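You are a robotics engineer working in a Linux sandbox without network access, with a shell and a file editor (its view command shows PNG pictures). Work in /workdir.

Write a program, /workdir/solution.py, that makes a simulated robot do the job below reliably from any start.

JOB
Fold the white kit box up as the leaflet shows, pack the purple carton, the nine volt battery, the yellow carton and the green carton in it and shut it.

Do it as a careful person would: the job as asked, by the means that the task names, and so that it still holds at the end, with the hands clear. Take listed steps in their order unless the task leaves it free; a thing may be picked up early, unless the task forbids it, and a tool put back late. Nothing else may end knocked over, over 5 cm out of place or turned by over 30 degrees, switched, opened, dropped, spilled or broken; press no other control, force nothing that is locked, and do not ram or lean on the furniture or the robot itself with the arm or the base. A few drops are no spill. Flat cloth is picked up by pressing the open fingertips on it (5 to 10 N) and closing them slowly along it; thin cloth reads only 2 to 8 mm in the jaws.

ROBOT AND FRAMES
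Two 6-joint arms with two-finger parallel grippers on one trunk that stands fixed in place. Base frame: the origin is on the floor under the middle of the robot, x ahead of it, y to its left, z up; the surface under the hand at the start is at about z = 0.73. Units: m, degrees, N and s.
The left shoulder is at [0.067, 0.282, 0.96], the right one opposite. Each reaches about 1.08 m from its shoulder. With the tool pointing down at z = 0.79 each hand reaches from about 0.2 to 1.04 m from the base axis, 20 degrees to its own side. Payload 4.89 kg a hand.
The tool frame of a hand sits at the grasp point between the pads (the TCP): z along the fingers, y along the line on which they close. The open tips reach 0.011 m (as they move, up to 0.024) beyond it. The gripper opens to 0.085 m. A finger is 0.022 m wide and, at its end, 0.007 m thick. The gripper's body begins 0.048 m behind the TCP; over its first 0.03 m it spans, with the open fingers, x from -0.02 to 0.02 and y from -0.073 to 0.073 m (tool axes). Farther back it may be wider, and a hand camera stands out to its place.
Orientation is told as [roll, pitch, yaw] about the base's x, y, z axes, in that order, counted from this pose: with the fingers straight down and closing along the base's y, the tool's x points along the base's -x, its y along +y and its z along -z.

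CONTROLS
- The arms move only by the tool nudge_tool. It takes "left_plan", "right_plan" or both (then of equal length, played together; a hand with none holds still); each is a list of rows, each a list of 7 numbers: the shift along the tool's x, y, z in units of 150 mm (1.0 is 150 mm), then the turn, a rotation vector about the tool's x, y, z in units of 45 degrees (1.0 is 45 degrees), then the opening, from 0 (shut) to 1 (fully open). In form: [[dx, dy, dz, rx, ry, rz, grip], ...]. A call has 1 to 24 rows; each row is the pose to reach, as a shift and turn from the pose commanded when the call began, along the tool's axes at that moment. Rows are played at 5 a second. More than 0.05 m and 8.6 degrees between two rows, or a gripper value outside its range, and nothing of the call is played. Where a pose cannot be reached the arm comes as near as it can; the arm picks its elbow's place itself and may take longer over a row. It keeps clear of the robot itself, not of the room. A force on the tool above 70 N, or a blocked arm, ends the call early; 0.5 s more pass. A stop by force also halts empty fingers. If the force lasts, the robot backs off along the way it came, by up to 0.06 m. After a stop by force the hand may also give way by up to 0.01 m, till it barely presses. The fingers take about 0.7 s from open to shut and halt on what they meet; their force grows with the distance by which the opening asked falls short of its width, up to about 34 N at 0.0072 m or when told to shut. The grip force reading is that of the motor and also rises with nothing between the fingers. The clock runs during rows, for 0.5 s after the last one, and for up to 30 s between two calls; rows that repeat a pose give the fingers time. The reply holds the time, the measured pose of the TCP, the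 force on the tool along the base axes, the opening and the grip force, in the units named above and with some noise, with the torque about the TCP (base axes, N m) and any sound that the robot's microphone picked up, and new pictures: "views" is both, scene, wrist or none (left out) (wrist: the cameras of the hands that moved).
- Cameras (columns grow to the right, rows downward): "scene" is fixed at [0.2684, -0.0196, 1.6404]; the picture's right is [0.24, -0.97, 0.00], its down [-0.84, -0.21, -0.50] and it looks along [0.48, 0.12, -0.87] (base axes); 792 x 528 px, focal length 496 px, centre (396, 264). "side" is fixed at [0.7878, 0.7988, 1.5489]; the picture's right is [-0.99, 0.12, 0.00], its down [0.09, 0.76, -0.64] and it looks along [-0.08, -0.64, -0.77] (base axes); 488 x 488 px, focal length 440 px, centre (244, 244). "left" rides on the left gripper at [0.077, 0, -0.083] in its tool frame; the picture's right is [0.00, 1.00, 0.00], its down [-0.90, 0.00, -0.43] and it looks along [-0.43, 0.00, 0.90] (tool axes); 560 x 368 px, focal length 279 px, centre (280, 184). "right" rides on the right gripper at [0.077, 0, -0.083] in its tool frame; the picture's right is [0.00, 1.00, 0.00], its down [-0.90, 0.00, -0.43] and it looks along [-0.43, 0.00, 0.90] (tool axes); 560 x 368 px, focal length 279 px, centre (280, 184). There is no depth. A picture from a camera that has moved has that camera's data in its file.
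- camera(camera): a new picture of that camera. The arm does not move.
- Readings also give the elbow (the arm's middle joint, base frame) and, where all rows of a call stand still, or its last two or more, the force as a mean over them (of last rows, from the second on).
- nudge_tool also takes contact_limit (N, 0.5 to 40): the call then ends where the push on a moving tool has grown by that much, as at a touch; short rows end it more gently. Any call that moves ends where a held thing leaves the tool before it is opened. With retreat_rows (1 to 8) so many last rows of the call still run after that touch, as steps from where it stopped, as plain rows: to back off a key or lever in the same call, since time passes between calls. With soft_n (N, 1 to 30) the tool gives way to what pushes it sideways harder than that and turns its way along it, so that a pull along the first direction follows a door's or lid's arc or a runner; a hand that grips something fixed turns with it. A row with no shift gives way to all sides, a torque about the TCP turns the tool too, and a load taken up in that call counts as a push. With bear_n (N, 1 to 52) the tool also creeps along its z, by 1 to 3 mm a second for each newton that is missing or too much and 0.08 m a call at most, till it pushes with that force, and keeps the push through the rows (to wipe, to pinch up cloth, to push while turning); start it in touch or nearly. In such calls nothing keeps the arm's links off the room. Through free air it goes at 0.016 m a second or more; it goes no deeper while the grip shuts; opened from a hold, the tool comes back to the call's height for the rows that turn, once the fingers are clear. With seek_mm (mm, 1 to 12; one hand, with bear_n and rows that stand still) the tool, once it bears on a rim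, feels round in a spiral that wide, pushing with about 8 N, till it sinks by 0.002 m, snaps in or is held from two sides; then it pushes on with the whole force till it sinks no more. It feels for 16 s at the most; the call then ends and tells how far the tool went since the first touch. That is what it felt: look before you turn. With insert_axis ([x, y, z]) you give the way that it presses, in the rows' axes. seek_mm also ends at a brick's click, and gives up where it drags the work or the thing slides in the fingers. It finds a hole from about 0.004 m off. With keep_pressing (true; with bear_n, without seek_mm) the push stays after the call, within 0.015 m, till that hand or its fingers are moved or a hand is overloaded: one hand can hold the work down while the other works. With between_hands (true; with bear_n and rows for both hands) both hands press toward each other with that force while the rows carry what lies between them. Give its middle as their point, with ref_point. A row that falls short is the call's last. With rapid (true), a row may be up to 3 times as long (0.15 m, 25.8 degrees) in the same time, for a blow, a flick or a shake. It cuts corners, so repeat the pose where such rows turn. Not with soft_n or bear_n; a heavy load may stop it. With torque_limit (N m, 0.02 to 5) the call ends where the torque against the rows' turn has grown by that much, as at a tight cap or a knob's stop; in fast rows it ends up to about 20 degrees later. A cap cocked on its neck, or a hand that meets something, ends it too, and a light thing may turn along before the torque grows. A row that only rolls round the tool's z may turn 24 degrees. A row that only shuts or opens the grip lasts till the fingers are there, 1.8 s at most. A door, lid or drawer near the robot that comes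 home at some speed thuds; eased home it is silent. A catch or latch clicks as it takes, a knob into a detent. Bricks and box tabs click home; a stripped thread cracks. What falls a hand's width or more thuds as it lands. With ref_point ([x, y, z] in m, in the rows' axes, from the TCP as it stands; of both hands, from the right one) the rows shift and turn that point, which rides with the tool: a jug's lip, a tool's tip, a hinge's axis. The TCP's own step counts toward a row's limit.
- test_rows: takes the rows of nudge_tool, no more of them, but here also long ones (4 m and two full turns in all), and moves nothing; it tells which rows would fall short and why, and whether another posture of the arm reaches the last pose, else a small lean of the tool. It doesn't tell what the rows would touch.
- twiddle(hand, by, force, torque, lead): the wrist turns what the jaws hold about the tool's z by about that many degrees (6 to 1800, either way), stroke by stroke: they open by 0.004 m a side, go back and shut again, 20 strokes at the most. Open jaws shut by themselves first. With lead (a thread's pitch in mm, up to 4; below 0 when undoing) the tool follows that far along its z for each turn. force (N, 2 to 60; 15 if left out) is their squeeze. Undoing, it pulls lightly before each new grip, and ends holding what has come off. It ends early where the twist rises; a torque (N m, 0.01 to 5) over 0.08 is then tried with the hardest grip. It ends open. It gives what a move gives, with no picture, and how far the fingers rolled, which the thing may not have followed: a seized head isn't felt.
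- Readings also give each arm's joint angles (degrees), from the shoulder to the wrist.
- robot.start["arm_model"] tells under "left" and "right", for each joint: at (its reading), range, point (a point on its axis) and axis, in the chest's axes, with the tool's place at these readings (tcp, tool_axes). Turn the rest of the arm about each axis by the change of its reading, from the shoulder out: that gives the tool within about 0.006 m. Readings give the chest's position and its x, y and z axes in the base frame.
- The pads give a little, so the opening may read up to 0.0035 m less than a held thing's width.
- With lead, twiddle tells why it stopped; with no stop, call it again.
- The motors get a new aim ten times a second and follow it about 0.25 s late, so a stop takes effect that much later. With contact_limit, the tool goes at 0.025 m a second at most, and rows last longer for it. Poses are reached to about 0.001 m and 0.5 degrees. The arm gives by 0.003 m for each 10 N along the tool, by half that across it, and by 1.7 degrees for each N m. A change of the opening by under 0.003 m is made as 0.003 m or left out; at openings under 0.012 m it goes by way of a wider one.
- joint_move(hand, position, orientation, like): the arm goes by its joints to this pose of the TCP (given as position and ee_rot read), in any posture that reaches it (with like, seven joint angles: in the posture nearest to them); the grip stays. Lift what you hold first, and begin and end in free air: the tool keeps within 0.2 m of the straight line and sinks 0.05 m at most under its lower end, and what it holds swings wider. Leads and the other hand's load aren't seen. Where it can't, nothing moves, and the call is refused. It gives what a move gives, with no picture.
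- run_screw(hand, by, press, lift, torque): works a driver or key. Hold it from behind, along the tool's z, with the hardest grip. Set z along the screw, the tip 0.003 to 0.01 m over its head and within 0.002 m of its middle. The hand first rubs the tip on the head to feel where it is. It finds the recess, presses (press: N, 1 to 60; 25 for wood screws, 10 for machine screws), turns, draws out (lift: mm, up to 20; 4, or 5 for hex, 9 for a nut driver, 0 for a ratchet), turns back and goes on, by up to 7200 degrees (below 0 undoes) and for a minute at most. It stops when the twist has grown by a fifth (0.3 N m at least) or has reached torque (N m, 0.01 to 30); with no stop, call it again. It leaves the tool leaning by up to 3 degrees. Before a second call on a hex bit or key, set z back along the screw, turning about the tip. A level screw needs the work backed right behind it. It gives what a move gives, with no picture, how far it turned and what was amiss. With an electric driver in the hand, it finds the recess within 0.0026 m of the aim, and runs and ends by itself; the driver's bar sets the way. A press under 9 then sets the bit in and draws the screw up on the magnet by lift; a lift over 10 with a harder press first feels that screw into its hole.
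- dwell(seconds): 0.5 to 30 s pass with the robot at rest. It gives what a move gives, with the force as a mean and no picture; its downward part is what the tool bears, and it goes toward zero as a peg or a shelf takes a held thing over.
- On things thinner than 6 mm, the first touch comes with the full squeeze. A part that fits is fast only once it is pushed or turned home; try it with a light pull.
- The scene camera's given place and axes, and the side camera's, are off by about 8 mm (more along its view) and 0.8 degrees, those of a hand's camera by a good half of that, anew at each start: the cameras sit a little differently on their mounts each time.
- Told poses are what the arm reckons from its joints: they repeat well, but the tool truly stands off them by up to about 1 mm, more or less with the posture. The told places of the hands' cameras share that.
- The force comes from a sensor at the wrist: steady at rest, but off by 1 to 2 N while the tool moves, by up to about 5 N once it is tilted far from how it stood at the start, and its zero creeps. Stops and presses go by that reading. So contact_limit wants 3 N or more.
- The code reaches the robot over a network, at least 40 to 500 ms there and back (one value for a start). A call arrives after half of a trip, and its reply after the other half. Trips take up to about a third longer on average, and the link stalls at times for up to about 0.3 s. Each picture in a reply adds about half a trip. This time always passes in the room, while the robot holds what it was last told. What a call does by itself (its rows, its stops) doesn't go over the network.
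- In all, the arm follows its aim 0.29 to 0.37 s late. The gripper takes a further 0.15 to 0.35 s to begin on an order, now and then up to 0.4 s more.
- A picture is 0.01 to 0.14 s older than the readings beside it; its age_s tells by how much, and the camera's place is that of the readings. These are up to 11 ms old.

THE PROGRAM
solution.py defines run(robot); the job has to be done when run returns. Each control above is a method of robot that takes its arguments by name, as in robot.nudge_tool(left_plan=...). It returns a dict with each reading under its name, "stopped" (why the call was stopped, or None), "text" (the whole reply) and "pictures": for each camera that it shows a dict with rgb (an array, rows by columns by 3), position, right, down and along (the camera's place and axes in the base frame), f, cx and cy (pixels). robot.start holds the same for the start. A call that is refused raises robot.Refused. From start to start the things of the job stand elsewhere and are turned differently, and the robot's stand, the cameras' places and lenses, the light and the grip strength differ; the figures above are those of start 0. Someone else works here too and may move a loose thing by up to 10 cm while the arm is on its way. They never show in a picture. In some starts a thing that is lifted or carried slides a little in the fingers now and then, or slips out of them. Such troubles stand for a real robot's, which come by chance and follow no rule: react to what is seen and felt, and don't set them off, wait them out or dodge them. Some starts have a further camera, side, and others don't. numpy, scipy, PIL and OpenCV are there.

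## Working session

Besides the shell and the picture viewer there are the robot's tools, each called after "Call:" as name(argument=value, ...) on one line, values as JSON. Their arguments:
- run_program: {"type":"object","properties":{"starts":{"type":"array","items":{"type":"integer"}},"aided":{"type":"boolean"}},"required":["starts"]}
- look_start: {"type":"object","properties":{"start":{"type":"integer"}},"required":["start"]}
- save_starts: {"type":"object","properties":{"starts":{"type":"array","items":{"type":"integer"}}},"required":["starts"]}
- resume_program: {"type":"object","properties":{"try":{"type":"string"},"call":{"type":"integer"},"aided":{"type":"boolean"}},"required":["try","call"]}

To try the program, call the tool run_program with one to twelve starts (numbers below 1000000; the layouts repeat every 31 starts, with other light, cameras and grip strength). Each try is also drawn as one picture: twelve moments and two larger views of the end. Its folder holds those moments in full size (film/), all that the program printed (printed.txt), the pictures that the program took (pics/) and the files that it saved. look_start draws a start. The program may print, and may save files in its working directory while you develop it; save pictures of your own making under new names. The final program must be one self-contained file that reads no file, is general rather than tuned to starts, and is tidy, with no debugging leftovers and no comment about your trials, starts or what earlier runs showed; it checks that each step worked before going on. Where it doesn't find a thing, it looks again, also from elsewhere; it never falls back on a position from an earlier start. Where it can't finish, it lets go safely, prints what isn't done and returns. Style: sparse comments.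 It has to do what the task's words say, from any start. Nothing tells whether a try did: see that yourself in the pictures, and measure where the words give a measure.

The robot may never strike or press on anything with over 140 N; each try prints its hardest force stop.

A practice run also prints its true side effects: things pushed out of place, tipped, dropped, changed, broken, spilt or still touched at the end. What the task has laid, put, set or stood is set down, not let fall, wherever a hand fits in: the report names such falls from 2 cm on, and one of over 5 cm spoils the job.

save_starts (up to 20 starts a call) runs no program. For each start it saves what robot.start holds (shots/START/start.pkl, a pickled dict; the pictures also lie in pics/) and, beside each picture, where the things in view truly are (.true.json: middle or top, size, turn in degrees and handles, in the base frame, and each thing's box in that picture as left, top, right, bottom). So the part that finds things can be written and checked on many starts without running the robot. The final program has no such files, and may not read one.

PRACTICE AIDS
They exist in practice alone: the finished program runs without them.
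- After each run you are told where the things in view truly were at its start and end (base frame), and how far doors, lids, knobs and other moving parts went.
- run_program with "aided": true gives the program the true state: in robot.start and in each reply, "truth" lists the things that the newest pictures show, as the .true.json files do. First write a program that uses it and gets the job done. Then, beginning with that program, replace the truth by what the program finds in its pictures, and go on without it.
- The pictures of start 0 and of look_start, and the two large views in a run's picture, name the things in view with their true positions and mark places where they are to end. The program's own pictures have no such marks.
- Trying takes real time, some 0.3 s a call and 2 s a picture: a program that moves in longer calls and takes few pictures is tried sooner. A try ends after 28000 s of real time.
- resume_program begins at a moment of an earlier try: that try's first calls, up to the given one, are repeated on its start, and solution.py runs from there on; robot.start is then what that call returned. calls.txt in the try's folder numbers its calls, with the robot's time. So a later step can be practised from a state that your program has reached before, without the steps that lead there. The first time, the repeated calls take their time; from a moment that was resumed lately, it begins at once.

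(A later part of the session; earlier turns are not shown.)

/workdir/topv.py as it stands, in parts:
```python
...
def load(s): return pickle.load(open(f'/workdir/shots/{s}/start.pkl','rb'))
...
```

```bash
cd /workdir; cat topv.py mont.py; python3 - <<'E'
import json,glob,numpy as np
for s in range(31):
    T={}
    for f in glob.glob(f'shots/{s}/pics/*.true.json'):
        d=json.load(open(f)); d=d if isinstance(d,list) else d.get('things',d)
        for t in d: T[t['name']]=t
    if s==0: print(list(T)); 
    o=[]
    for k in ('white kit box','purple carton','nine volt battery','yellow carton','green carton'):
        t=T.get(k); o.append('-' if t is None else f"{t['centre'][0]:.2f},{t['centre'][1]:+.2f},{t['yaw']:4.0f}")
    lf=[t for k,t in T.items() if 'leaflet' in k]
    print(f'{s:2d}',' | '.join(o), [(np.round(t.get('centre'),2).tolist(),round(t.get('yaw',0))) for t in lf])
E
```

```text
import pickle,json,glob,numpy as np,cv2
def load(s): return pickle.load(open(f'/workdir/shots/{s}/start.pkl','rb'))
def truth(s):
    loc={}
    for f in sorted(glob.glob(f'/workdir/shots/{s}/pics/*.true.json')):
        for t in json.load(open(f))['things']: loc[t['name']]=t
    return loc
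def proj(c,P):
    d=P-np.array(c['position']); z=d@np.array(c['along'])
    return np.stack([c['cx']+c['f']*(d@np.array(c['right']))/z,c['cy']+c['f']*(d@np.array(c['down']))/z],-1)
def top(c,x0,x1,y0,y1,res,z=0.73):
    xs=np.arange(x1,x0,-res); ys=np.arange(y1,y0,-res)
    P=np.stack([*np.meshgrid(xs,ys,indexing='ij'),np.full((len(xs),len(ys)),z)],-1)
    uv=proj(c,P).astype(np.float32)
    return cv2.remap(np.asarray(c['rgb']),uv[...,0],uv[...,1],cv2.INTER_LINEAR)
if __name__=='__main__':
    ims=[]
    for s in range(31):
        st=load(s); res=0.004
        im=top(st['pictures']['scene'],0.4,1.3,-0.65,0.65,res).copy()
        f=lambda x,y:(int((0.65-y)/res),int((1.3-x)/res))
        for y,col in((0.42,(255,0,0)),(-0.42,(0,255,255))): cv2.circle(im,f(0.06,y),int(0.925/res),col,1)
        cv2.putText(im,str(s),(5,20),0,0.7,(255,255,0),2); ims.append(im)
    ims+= [ims[0]*0]*5
    M=np.vstack([np.hstack(ims[i*6:i*6+6]) for i in range(6)])
    cv2.imwrite('/tmp/a.png',M[:-len(ims[0])//8,:,::-1])
import sys,glob
from PIL import Image, ImageDraw
def mont(files,out='/tmp/a.png',cols=3,w=560):
    ims=[Image.open(f).convert('RGB') for f in files]
    h=max(int(i.height*w/i.width) for i in ims)
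    M=Image.new('RGB',(w*min(cols,len(ims)),h*((len(ims)+cols-1)//cols)))
    for k,(i,f) in enumerate(zip(ims,files)):
        i=i.resize((w,int(i.height*w/i.width)),Image.LANCZOS); ImageDraw.Draw(i).text((3,3),f.split('/')[-1],fill=(255,255,0)); M.paste(i,((k%cols)*w,(k//cols)*h))
    M.save(out)
if __name__=='__main__':
    mont(sys.argv[3:],cols=int(sys.argv[1]),w=int(sys.argv[2]))
['white kit box', 'purple carton', 'white kit box inside', 'nine volt battery', 'yellow carton', 'green carton', 'white kit box inner wall', 'white kit box wall top', 'white kit box front wall', 'white kit box right front ear', 'white kit box left back ear', 'white kit box left lid wing', 'white kit box left front ear', 'white kit box left side', 'white kit box back wall', 'white kit box lid']
 0 0.70,+0.09, -20 | 1.06,+0.30, -26 | 0.98,+0.43,  94 | 0.74,-0.23, -55 | 0.50,-0.04,  97 []
 1 0.81,-0.09,  -6 | 0.70,+0.22, -73 | 0.81,+0.39,-176 | 0.81,-0.35,  62 | 0.98,-0.35,  15 []
 2 0.82,-0.09,  33 | 0.74,+0.27,-138 | 0.87,+0.35, -73 | 1.06,-0.31,  31 | 0.71,-0.32, 124 []
 3 0.83,+0.02, 141 | 0.81,+0.40, -69 | 0.74,+0.32,   7 | 0.66,-0.32,-145 | 0.83,-0.29,-161 []
 4 0.80,-0.07,  -8 | 1.05,+0.30,-176 | 0.74,+0.45,  -1 | 0.86,-0.32,  61 | 0.99,-0.30,-169 []
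 5 0.77,-0.03,   7 | 0.71,+0.35,  65 | 0.86,+0.29,   1 | 0.69,-0.30,  10 | 0.86,-0.27,  46 []
 6 0.74,+0.05, -32 | 0.67,+0.45,-179 | 0.86,+0.41, -88 | 0.77,-0.22, 102 | 0.91,-0.20,   8 []
 7 0.80,-0.06,   8 | 0.93,+0.31,  40 | 0.67,+0.26, 115 | 0.67,-0.29, 119 | 0.87,-0.33, 150 []
 8 0.81,-0.15,  26 | 0.74,+0.32,  -6 | 0.75,+0.22, -87 | 0.71,-0.39, -59 | 0.89,-0.38, 151 []
 9 0.77,-0.16,  19 | 1.00,+0.22, -39 | 0.89,+0.22, 149 | 0.76,-0.41, 150 | 0.86,-0.41, -78 []
10 0.76,+0.06, -13 | 0.63,+0.33, 162 | 0.76,+0.44,  97 | 0.76,-0.20,  49 | 0.86,-0.17,  79 []
11 0.82,-0.10,  21 | 0.84,+0.34,-102 | 0.90,+0.20,-154 | 0.66,-0.14, 111 | 0.98,-0.34, -20 []
12 0.71,-0.15,  -1 | 0.75,+0.31,  92 | 0.86,+0.18, 153 | 0.86,-0.36, -74 | 0.70,-0.40,-124 []
13 0.76,-0.01, -31 | 0.86,+0.38,-141 | 0.72,+0.32,  83 | 0.71,-0.31,  34 | 0.86,-0.25,  98 []
14 0.78,-0.07,   0 | 0.76,+0.30, 124 | 0.94,+0.33,-139 | 0.73,-0.30,  39 | 0.95,-0.37,  58 []
15 0.78,-0.09,  19 | 0.92,+0.31, -52 | 0.70,+0.39,-169 | 0.80,-0.37, -78 | 0.92,-0.36, -25 []
16 0.77,-0.03, -34 | 0.66,+0.34, -45 | 0.82,+0.32,-102 | 0.67,-0.32,  31 | 0.79,-0.27, 153 []
17 0.75,-0.05,   1 | 0.71,+0.40,  54 | 0.81,+0.37, -48 | 0.79,-0.36,-171 | 0.68,-0.32, -65 []
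18 0.79,-0.08,  15 | 0.92,+0.28,-165 | 0.76,+0.37,-164 | 0.76,-0.35, -29 | 0.87,-0.36,  28 []
19 0.84,-0.23,  27 | 0.73,+0.31, -20 | 0.88,+0.17, 177 | 0.69,-0.40,  59 | 0.87,-0.47,  15 []
20 0.86,+0.06, 142 | 0.78,+0.34,-167 | 0.89,+0.40, -66 | 0.79,-0.27, 132 | 0.91,-0.28,  68 []
21 0.79,-0.07, -28 | 0.68,+0.27, 147 | 0.97,+0.29,  41 | 0.62,-0.04, -93 | 0.90,-0.36, 118 []
22 0.81,+0.04,  26 | 0.67,+0.44,  59 | 0.89,+0.42,  13 | 0.64,-0.10, -72 | 0.73,-0.23, -25 []
23 0.77,+0.06,   0 | 0.71,+0.42, -27 | 0.99,+0.32,-118 | 0.70,-0.22,-119 | 0.86,-0.24,  20 []
24 0.82,-0.17,  -4 | 0.79,+0.32, 161 | 0.84,+0.25,-162 | 0.65,-0.34, 161 | 0.91,-0.42,-163 []
25 0.77,-0.04,  -6 | 0.99,+0.30,   8 | 0.91,+0.34,   6 | 0.77,-0.41, -97 | 0.93,-0.38, -76 []
26 0.76,-0.17, -42 | 0.71,+0.33, -49 | 0.71,+0.11, -88 | 0.71,-0.42,  60 | 0.90,-0.38, -70 []
27 0.71,+0.00,   1 | 0.75,+0.39, -17 | 0.89,+0.26,-178 | 0.98,-0.23,  -3 | 0.79,-0.26, -25 []
28 0.78,+0.03,  -6 | 0.75,+0.50, 160 | 0.63,+0.24,-136 | 0.68,-0.28,  22 | 0.93,-0.22, 167 []
29 0.82,-0.11,   3 | 0.77,+0.42, -41 | 0.62,+0.12, -51 | 0.66,-0.34, 175 | 0.93,-0.35,  13 []
30 0.83,-0.11,  26 | 0.83,+0.35, -98 | 0.72,+0.35,-101 | 0.72,-0.36,-153 | 0.82,-0.38,-114 []
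```

```bash
cd /workdir; python3 topv.py; python3 -c "
from PIL import Image; print(Image.open('/tmp/a.png').size)"
```

```text
(1950, 1321)
```

View /tmp/a.png

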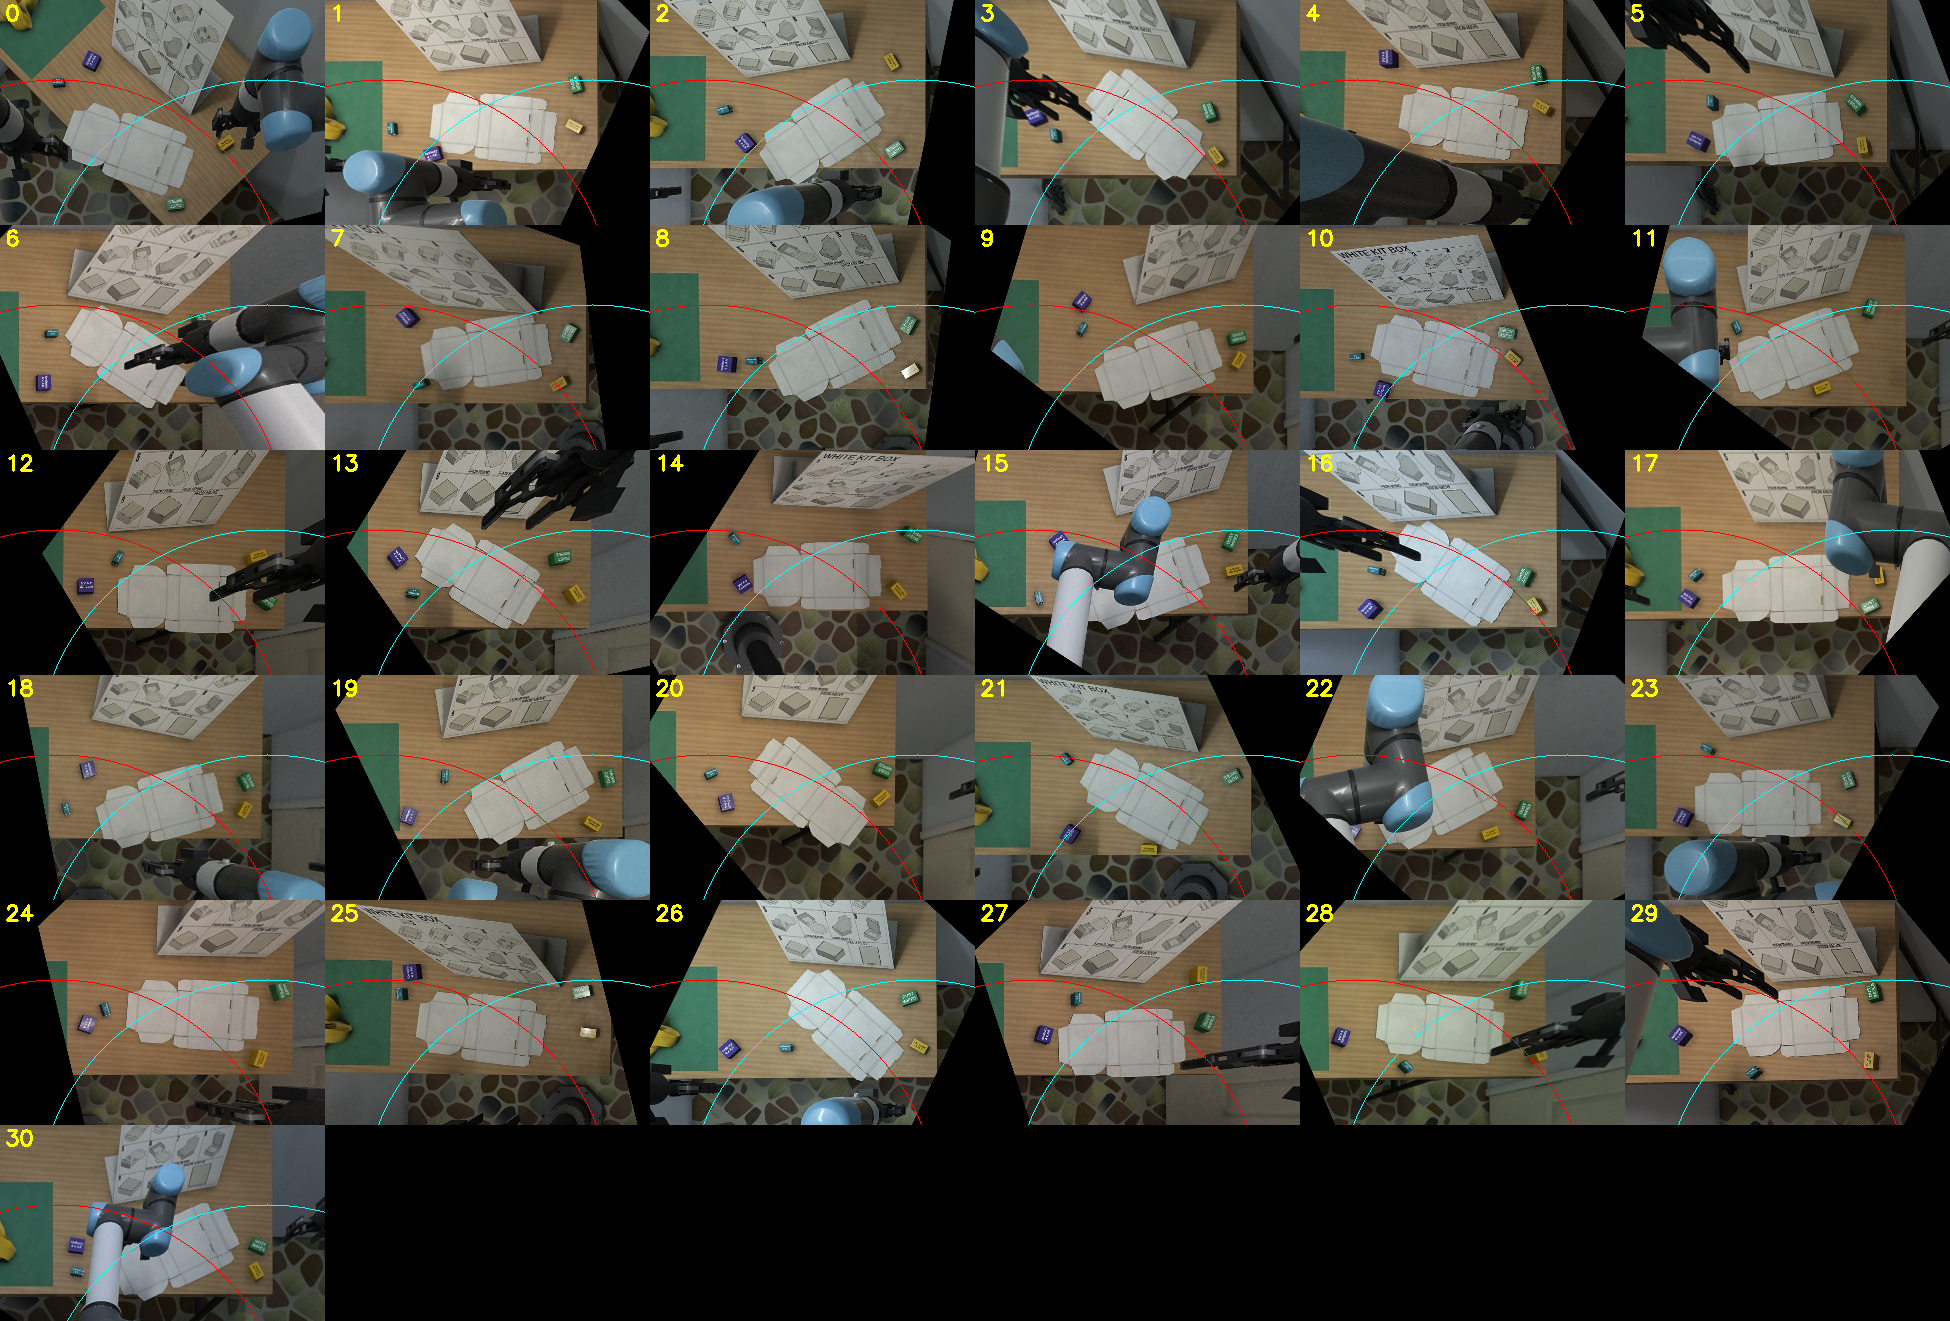

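```bash
cd /workdir; grep -h -o -i "STOP .*" runs/*/printed.txt | cut -c1-150 | sed 's/[0-9.]\+/N/g' | sort | uniq -c | sort -rn | head -12; grep -h -E "^(purple|nine|green|yellow|set)" runs/036_start14/printed.txt; echo; cat runs/039_start14/printed.txt | cut -c1-170 | head -60; ls runs/039_start14; head -3 runs/039_start14/calls.txt | cut -c1-200
```

```text
      7 STOP stopped in row N (right hand): the force on the tool changed by as much as was asked; the commanded pose now lies on the row's line, as far alon
      4 STOP stopped in row N (left hand): the held thing left the tool; the commanded pose is now the measured one
      4 STOP stopped in row N (left hand): the force on the tool changed by as much as was asked; the commanded pose now lies on the row's line, as far along 
      1 stop BOX [N, -N, N] N N bw=N lid=N flap=N Rw=N wt=N
      1 STOP stopped in row N (right hand): the held thing left the tool; the commanded pose is now the measured one
      1 STOP stopped in row N (right hand): the force on the tool changed by as much as was asked; the commanded pose now lies on the row's line, as far along
purple carton 0.0524 [-0.39 -0.38 -0.88]
set t565 l tip[ 0.6659 -0.0493  0.7421] e[0.9 0.7 2.6] F[-0.4  0.6 -1. ] w0.0524 
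nine volt battery 0.0265 [-0.22 -0.18 -0.5 ]
set t591 l tip[ 0.6659 -0.1073  0.7424] e[0.9 0.7 2.9] F[-0.1  1.  -0.3] w0.0265 
green carton 0.0432 [-0.8   0.01 -0.58]
set t617 r tip[ 0.7371 -0.0481  0.7396] e[ 0.1 -0.1  0.1] F[-0.1 -0.  -0. ] w0.0432 
yellow carton 0.0357 [-0.5  -0.07 -0.21]
set t640 r tip[ 0.7367 -0.1047  0.7394] e[-0.3 -0.7 -0.1] F[-0.2  0.1 -0.2] w0.0357 

    BOX [0.701, -0.076, 0.731] 0.0 0 bw=45 fw=89 iw=93 LB=95 Ls=89 lid=20 flap=49 RB=97 Rw=99 Rs=89 wt=86
wall t662 l tip[0.701  0.0158 0.7916] e[ 0.  -0.1  0.8] F[2.4 1.9 2. ] w0.0707 
    BOX [0.701, -0.076, 0.731] 0.0 0 bw=81 Lw=94 lid=29
e60 t665 l tip[0.7011 0.0059 0.7902] e[0.1 0.2 1.1] F[2.8 2.  3.7] w0.0707 
    BOX [0.701, -0.076, 0.731] 0.0 0 bw=87 lid=38
e40 t668 l tip[ 0.7009 -0.0111  0.7964] e[-0.1 -0.5  0.8] F[1.9 2.1 2.5] w0.0707 
    BOX [0.701, -0.076, 0.731] 0.0 0 bw=91 lid=48
e22 t671 l tip[ 0.7009 -0.0332  0.7967] e[-0.1 -0.2  1. ] F[1.4 2.3 2.2] w0.0707 
    BOX [0.701, -0.076, 0.731] 0.0 0 lid=67
out t674 r tip[ 0.7012 -0.205   0.8068] e[ 0.2 -0.   0.8] F[-0.3 -0.6 -0.6] w0.0683 
    BOX [0.701, -0.076, 0.731] 0.0 0 
flap1 t678 r tip[ 0.7014 -0.1742  0.7931] e[ 0.4 -0.2  0.1] F[-0.4 -2.1 -0.4] w0.0683 
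    BOX [0.701, -0.076, 0.731] 0.0 0 lid=67 flap=71
flap2 t681 r tip[ 0.7008 -0.1577  0.7853] e[-0.2 -0.2 -0.2] F[-0.8 -3.4 -1.1] w0.0704 
    BOX [0.701, -0.076, 0.731] 0.0 0 flap=98
e12 t684 l tip[ 0.7012 -0.0345  0.7945] e[0.2 0.8 5.6] F[ 0.1  3.4 11.7] w0.0707 
e12 t684 r tip[ 0.7008 -0.1578  0.7852] e[-0.2 -0.3 -0.3] F[-0.5 -3.3 -1.9] w0.07 
    BOX [0.701, -0.076, 0.731] 0.0 0 lid=70 flap=100
e6 t686 l tip[ 0.7012 -0.0356  0.7896] e[0.2 0.8 6.1] F[-0.1  3.8 14.6] w0.0717 
e6 t686 r tip[ 0.7008 -0.1585  0.7853] e[-0.2 -1.  -0.2] F[-0.4 -4.  -2.1] w0.07 
    BOX [0.701, -0.076, 0.731] 0.0 0 lid=79 flap=99
e3 t688 l tip[ 0.7017 -0.0358  0.7881] e[0.7 1.  8.2] F[-1.1  4.7 18.2] w0.0724 
e3 t688 r tip[ 0.7007 -0.159   0.785 ] e[-0.3 -1.5 -0.5] F[-0.3 -5.  -2.8] w0.07 
    BOX [0.701, -0.076, 0.731] 0.0 0 lid=82 flap=97
off t690 r tip[ 0.7013 -0.1762  0.7891] e[0. 0. 0.] F[-0.1 -0.2  0. ] w0.0704 STOP stopped in row 5 (left hand): the held thing left the tool; the commanded pose is now t
    BOX [0.703, -0.076, 0.731] 0.0 0 Ls=90 lid=92 flap=88 Rs=90
e0 t692 l tip[ 0.7011 -0.037   0.7832] e[ 0.1 -0.1  6. ] F[1.5 2.5 9.4] w0.0707 
    BOX [0.703, -0.076, 0.731] 0.0 0 
press t698 r tip[ 0.7014 -0.1363  0.7772] e[0. 0. 0.] F[-1.1 -0.2  3.3] w0.0704 STOP stopped in row 18 (right hand): the force on the tool changed by as much as was asked
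    BOX [0.703, -0.077, 0.731] 0.0 0 
up t707 l tip[0.7015 0.0133 0.8829] e[0.5 0.2 5.7] F[1.  0.7 0.8] w0.07 
    BOX [0.703, -0.077, 0.731] 0.0 0 
up2 t709 r tip[ 0.7013 -0.1366  0.782 ] e[-0.1 -0.3 -1.2] F[-0.1 -0.9  0.1] w0.0704 
    BOX [0.703, -0.077, 0.731] 0.0 0 bw=88 lid=94 flap=85
up3 t712 r tip[ 0.701  -0.2163  0.8328] e[-0.4 -0.  -0.4] F[-0.2 -0.5  0. ] w0.0704 
    BOX [0.703, -0.077, 0.731] 0.0 0 
    BOX [0.703, -0.077, 0.731] 0.0 0 
calls.txt
film
film.png
pics
printed.txt
solution.py
1 2.5 s nudge_tool
2 2.6 s camera
3 3.8 s nudge_tool
```

```bash
cd /workdir; for r in 023 029 030 031; do echo == $r; cut -c1-175 runs/${r}_start14/printed.txt | grep -v '^ *$' | tail -n 24 | head -n 24; done | head -90; grep -h -i "held thing\|left the" runs/*/printed.txt | head -3
```

```text
== 023
   rest BOX [0.729, -0.067, 0.731] 0.0 0 fw=18 iw=11 wt=37
done 217.2
    BOX [0.729, -0.067, 0.731] 0.0 0 
(0.04, 0.028, 55, 0.04) t225 r tip[ 0.7298 -0.1781  0.7747] e[ 0.8 -0.9  0.3] F[ 0.7 -8.3  5.1] w0.0408 
    BOX [0.729, -0.067, 0.731] 0.0 0 fw=32 wt=38
(0.02, 0.033, 55, 0.04) t228 r tip[ 0.7303 -0.1595  0.7804] e[ 1.3 -2.3  1. ] F[  0.8 -10.3   6. ] w0.0422 
    BOX [0.729, -0.067, 0.731] 0.0 0 fw=54 iw=7 RF=79 Rs=77 wt=22
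(0.001, 0.038, 55, 0.04) t230 r tip[ 0.7304 -0.14    0.7867] e[ 1.4 -1.7  2.3] F[ 2.4 -7.5  8.7] w0.0415 
    BOX [0.729, -0.067, 0.731] -1.0 0 fw=86 iw=3 LF=88 Ls=78 RF=88 Rs=76 wt=-13
(0.001, 0.036, 40, 0.04) t233 r tip[ 0.7307 -0.1344  0.7821] e[1.7 0.  3.2] F[ 1.9 -5.2  8.1] w0.0425 
    BOX [0.729, -0.067, 0.731] -1.0 0 fw=88 iw=7 RF=89 wt=-2
(0.001, 0.032, 25, 0.036) t235 r tip[ 0.7308 -0.1336  0.7758] e[ 1.8 -0.2  6.2] F[-1.  -5.4 14.7] w0.0415 
    BOX [0.729, -0.067, 0.731] -1.0 0 iw=12 wt=10
(0.001, 0.025, 15, 0.032) t238 r tip[ 0.7314 -0.135   0.7702] e[ 2.4 -0.8 11. ] F[-0.5 -6.1 22.2] w0.0411 
    BOX [0.729, -0.067, 0.731] -1.0 0 fw=88 iw=16 wt=18
(0.001, 0.02, 8, 0.026) t240 r tip[ 0.731  -0.1369  0.7597] e[ 2.  -0.   7.8] F[-0.  -5.6 16.4] w0.0439 
    BOX [0.729, -0.067, 0.731] -1.0 0 fw=81 iw=21 LF=87 RF=87 wt=38
(0.001, 0.017, 3, 0.018) t242 r tip[ 0.7314 -0.1403  0.7556] e[2.4 0.4 8.1] F[ 0.1 -2.5 15.3] w0.0452 
    BOX [0.729, -0.067, 0.731] -1.0 0 fw=79 iw=24 RF=86 wt=45
squeeze t244 r tip[ 0.7311 -0.1449  0.7536] e[2.1 0.4 7.6] F[ 0.4 -2.8 14.4] w0.0452 
    BOX [0.729, -0.067, 0.731] -1.0 0 fw=74 iw=26 LF=85 RF=85 wt=51
['time_s: 243.8']
   open BOX [0.729, -0.067, 0.731] -1.0 0 wt=50
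   up BOX [0.729, -0.067, 0.731] -1.0 0 fw=72 iw=12 RF=84 wt=19
== 029
    BOX [0.729, -0.067, 0.731] -1.0 0 fw=90 iw=107 LB=78 LF=90 Ls=88 RB=80 Rs=88 wt=70
sq t247 r tip[ 0.729  -0.1457  0.7544] e[-0.2  0.1  0.3] F[-0.1  4.4  0.1] w0.0092 
    BOX [0.729, -0.067, 0.731] -1.0 0 iw=108 wt=72
down0 t249 r tip[ 0.729  -0.1457  0.7544] e[-0.2  0.1  5.3] F[-0.3  4.3  9.4] w0.0092 
    BOX [0.729, -0.067, 0.731] -1.0 0 
down1 t251 r tip[ 0.729  -0.1458  0.7543] e[-0.2  0.  10.2] F[-3.6  3.3 19.9] w0.0092 
    BOX [0.729, -0.067, 0.731] -1.0 0 
down2 t253 r tip[ 0.7297 -0.1458  0.7521] e[ 0.5  0.  13. ] F[-5.1  2.8 25.8] w0.0095 
    BOX [0.729, -0.068, 0.731] -1.0 0 iw=107 wt=74
down3 t256 r tip[ 0.7305 -0.1458  0.7476] e[ 1.3 -0.  13.5] F[-4.1  1.5 25.9] w0.0095 
    BOX [0.729, -0.068, 0.731] -1.0 0 iw=105 wt=76
down4 t258 r tip[ 0.7313 -0.1461  0.743 ] e[ 2.1 -0.3 13.9] F[-1.9  3.5 25.9] w0.0092 
    BOX [0.729, -0.068, 0.731] -1.0 0 iw=103 wt=78
    BOX [0.729, -0.068, 0.731] -1.0 0 
{'white kit box inner wall': 102.1, 'white kit box front wall': 89.7, 'white kit box wall top': 78.4, 'white kit box back wall': 0.0}
open t261 r tip[ 0.7315 -0.146   0.7434] e[ 0.2  0.1 -0.2] F[0.3 0.5 0.3] w0.0303 
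   open BOX [0.729, -0.068, 0.731] -1.0 0 wt=77
   up BOX [0.729, -0.068, 0.731] -1.0 0 
== 030
hold t360 r tip[0.6859 0.1435 0.7368] e[ 0.2  0.4 -0.7] F[-2.5 -3.3 18.5] w0.0857 
    BOX [0.735, -0.072, 0.734] 0.0 2 Lw=94 lid=0
table t367 l tip[0.8756 0.1484 0.7307] e[0. 0. 0.] F[0.4 0.5 0.9] w0.0 STOP stopped in row 4 (left hand): the force on the tool changed by as much as was asked; the commanded 
edge 0.03728055555555556 0.04
lifted t376 l tip[0.8623 0.1501 0.749 ] e[5.8 2.1 3.2] F[16.2  2.1  1.7] w0.0 
   lifted BOX [0.735, -0.072, 0.734] 0.0 2 Rw=28
   ajar BOX [0.735, -0.072, 0.734] 0.0 2 Rw=9
90 t383 l tip[0.8306 0.149  0.7606] e[1.1 1.  0.6] F[3.5 0.5 1.5] w0.0 
top t387 l tip[0.8002 0.1486 0.7383] e[0.2 0.6 2.3] F[-1.4  1.   4.8] w0.0 
   top BOX [0.735, -0.072, 0.734] 0.0 2 Rw=166
   rest BOX [0.735, -0.072, 0.734] 0.0 2 Rw=99
    BOX [0.735, -0.072, 0.731] 0.0 0 lid=6
hold t413 r tip[0.7363 0.1082 0.7353] e[ 0.8  0.8 -0.5] F[-2.6 -2.2 20.1] w0.0734 
    BOX [0.734, -0.072, 0.735] 1.0 2 lid=0
table t419 l tip[0.7278 0.2695 0.7305] e[0. 0. 0.] F[0.4 0.8 1.7] w0.0 STOP stopped in row 4 (left hand): the force on the tool changed by as much as was asked; the commanded 
edge 0.0359672047762538 0.04
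lifted t429 l tip[0.7288 0.256  0.7461] e[0.4 6.9 0.9] F[-0.4 18.6  2.3] w0.0 
   lifted BOX [0.735, -0.074, 0.735] 1.0 2 flap=23
   ajar BOX [0.735, -0.074, 0.735] 1.0 2 flap=6
90 t437 l tip[0.7295 0.2239 0.7606] e[0.7 0.9 0.6] F[-0.3  3.4  0.8] w0.0 
top t441 l tip[0.7295 0.1931 0.7379] e[ 0.2 -0.4  1.9] F[0.  0.7 4. ] w0.0 
   top BOX [0.735, -0.074, 0.735] 1.0 2 flap=166
   rest BOX [0.735, -0.074, 0.735] 1.0 2 flap=99
    BOX [0.735, -0.074, 0.731] 1.0 0 lid=6
== 031
raise t520 l tip[0.6229 0.0135 0.8673] e[-1.2  0.1  1.4] F[-0.2  1.7  0.3] w0.0 
    BOX [0.697, -0.074, 0.732] 0.0 0 lid=44
lid115 t522 l tip[ 0.623  -0.0196  0.8641] e[-1.1 -0.1  0.7] F[-0.1  1.8  0.9] w0.0 
    BOX [0.697, -0.074, 0.732] 0.0 0 lid=58
lid130 t525 l tip[ 0.6229 -0.0403  0.8582] e[-1.2  0.8  2.9] F[-7.9 17.3 14.4] w0.0 
    BOX [0.697, -0.076, 0.732] 0.0 0 LB=114 Lw=92
lid140 t528 l tip[ 0.6226 -0.0533  0.8583] e[-1.5  1.5 11.5] F[-4.8 11.4 19.9] w0.0 
    BOX [0.697, -0.076, 0.732] 0.0 0 LB=99 Ls=90 lid=45 flap=109 Rs=90
   stop BOX [0.787, -0.111, 0.731] 49.0 0 bw=43 lid=27 flap=81 Rw=98 wt=86
lid155 t536 l tip[ 0.6234 -0.0732  0.8301] e[-0.7 -0.1  1. ] F[0.4 1.4 0.8] w0.0 
    BOX [0.792, -0.113, 0.732] 51.0 0 
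lid163 t538 l tip[ 0.6234 -0.0811  0.8187] e[-0.7 -0.   1.3] F[0.5 1.4 1.1] w0.0 
    BOX [0.793, -0.114, 0.732] 52.0 0 
lid170 t540 l tip[ 0.623  -0.0868  0.8071] e[-1.1 -0.1  1.1] F[0.2 1.1 0.9] w0.0 
    BOX [0.793, -0.114, 0.732] 52.0 0 bw=42 lid=25
lid176 t543 l tip[ 0.6232 -0.0904  0.7966] e[-0.9  0.1  1.2] F[0.4 1.1 0.8] w0.0 
    BOX [0.794, -0.114, 0.731] 52.0 0 bw=40 lid=23
lid181 t545 l tip[ 0.6229 -0.0923  0.7877] e[-1.2  0.4  1.3] F[0.3 1.4 1.1] w0.0 
    BOX [0.794, -0.114, 0.731] 52.0 0 bw=37 lid=22
lid183 t547 l tip[ 0.6235 -0.094   0.784 ] e[-0.6 -0.6  0.9] F[0.5 1.4 1. ] w0.0 
flap t585 r tip[ 0.6988 -0.1794  0.8082] e[0. 0. 0.] F[ 0.1 -1.2  1.3] w0.0697 STOP stopped in row 11 (right hand): the held thing left the tool; the commanded pose is now the measured one
off t681 r tip[ 0.6962 -0.1889  0.7887] e[0. 0. 0.] F[ 0.  -0.8  1.5] w0.07 STOP stopped in row 5 (left hand): the held thing left the tool; the commanded pose is now the measured one
off t680 r tip[ 0.7005 -0.1951  0.7849] e[0. 0. 0.] F[-0.1 -1.4  1.5] w0.07 STOP stopped in row 6 (left hand): the held thing left the tool; the commanded pose is now the measured one
```

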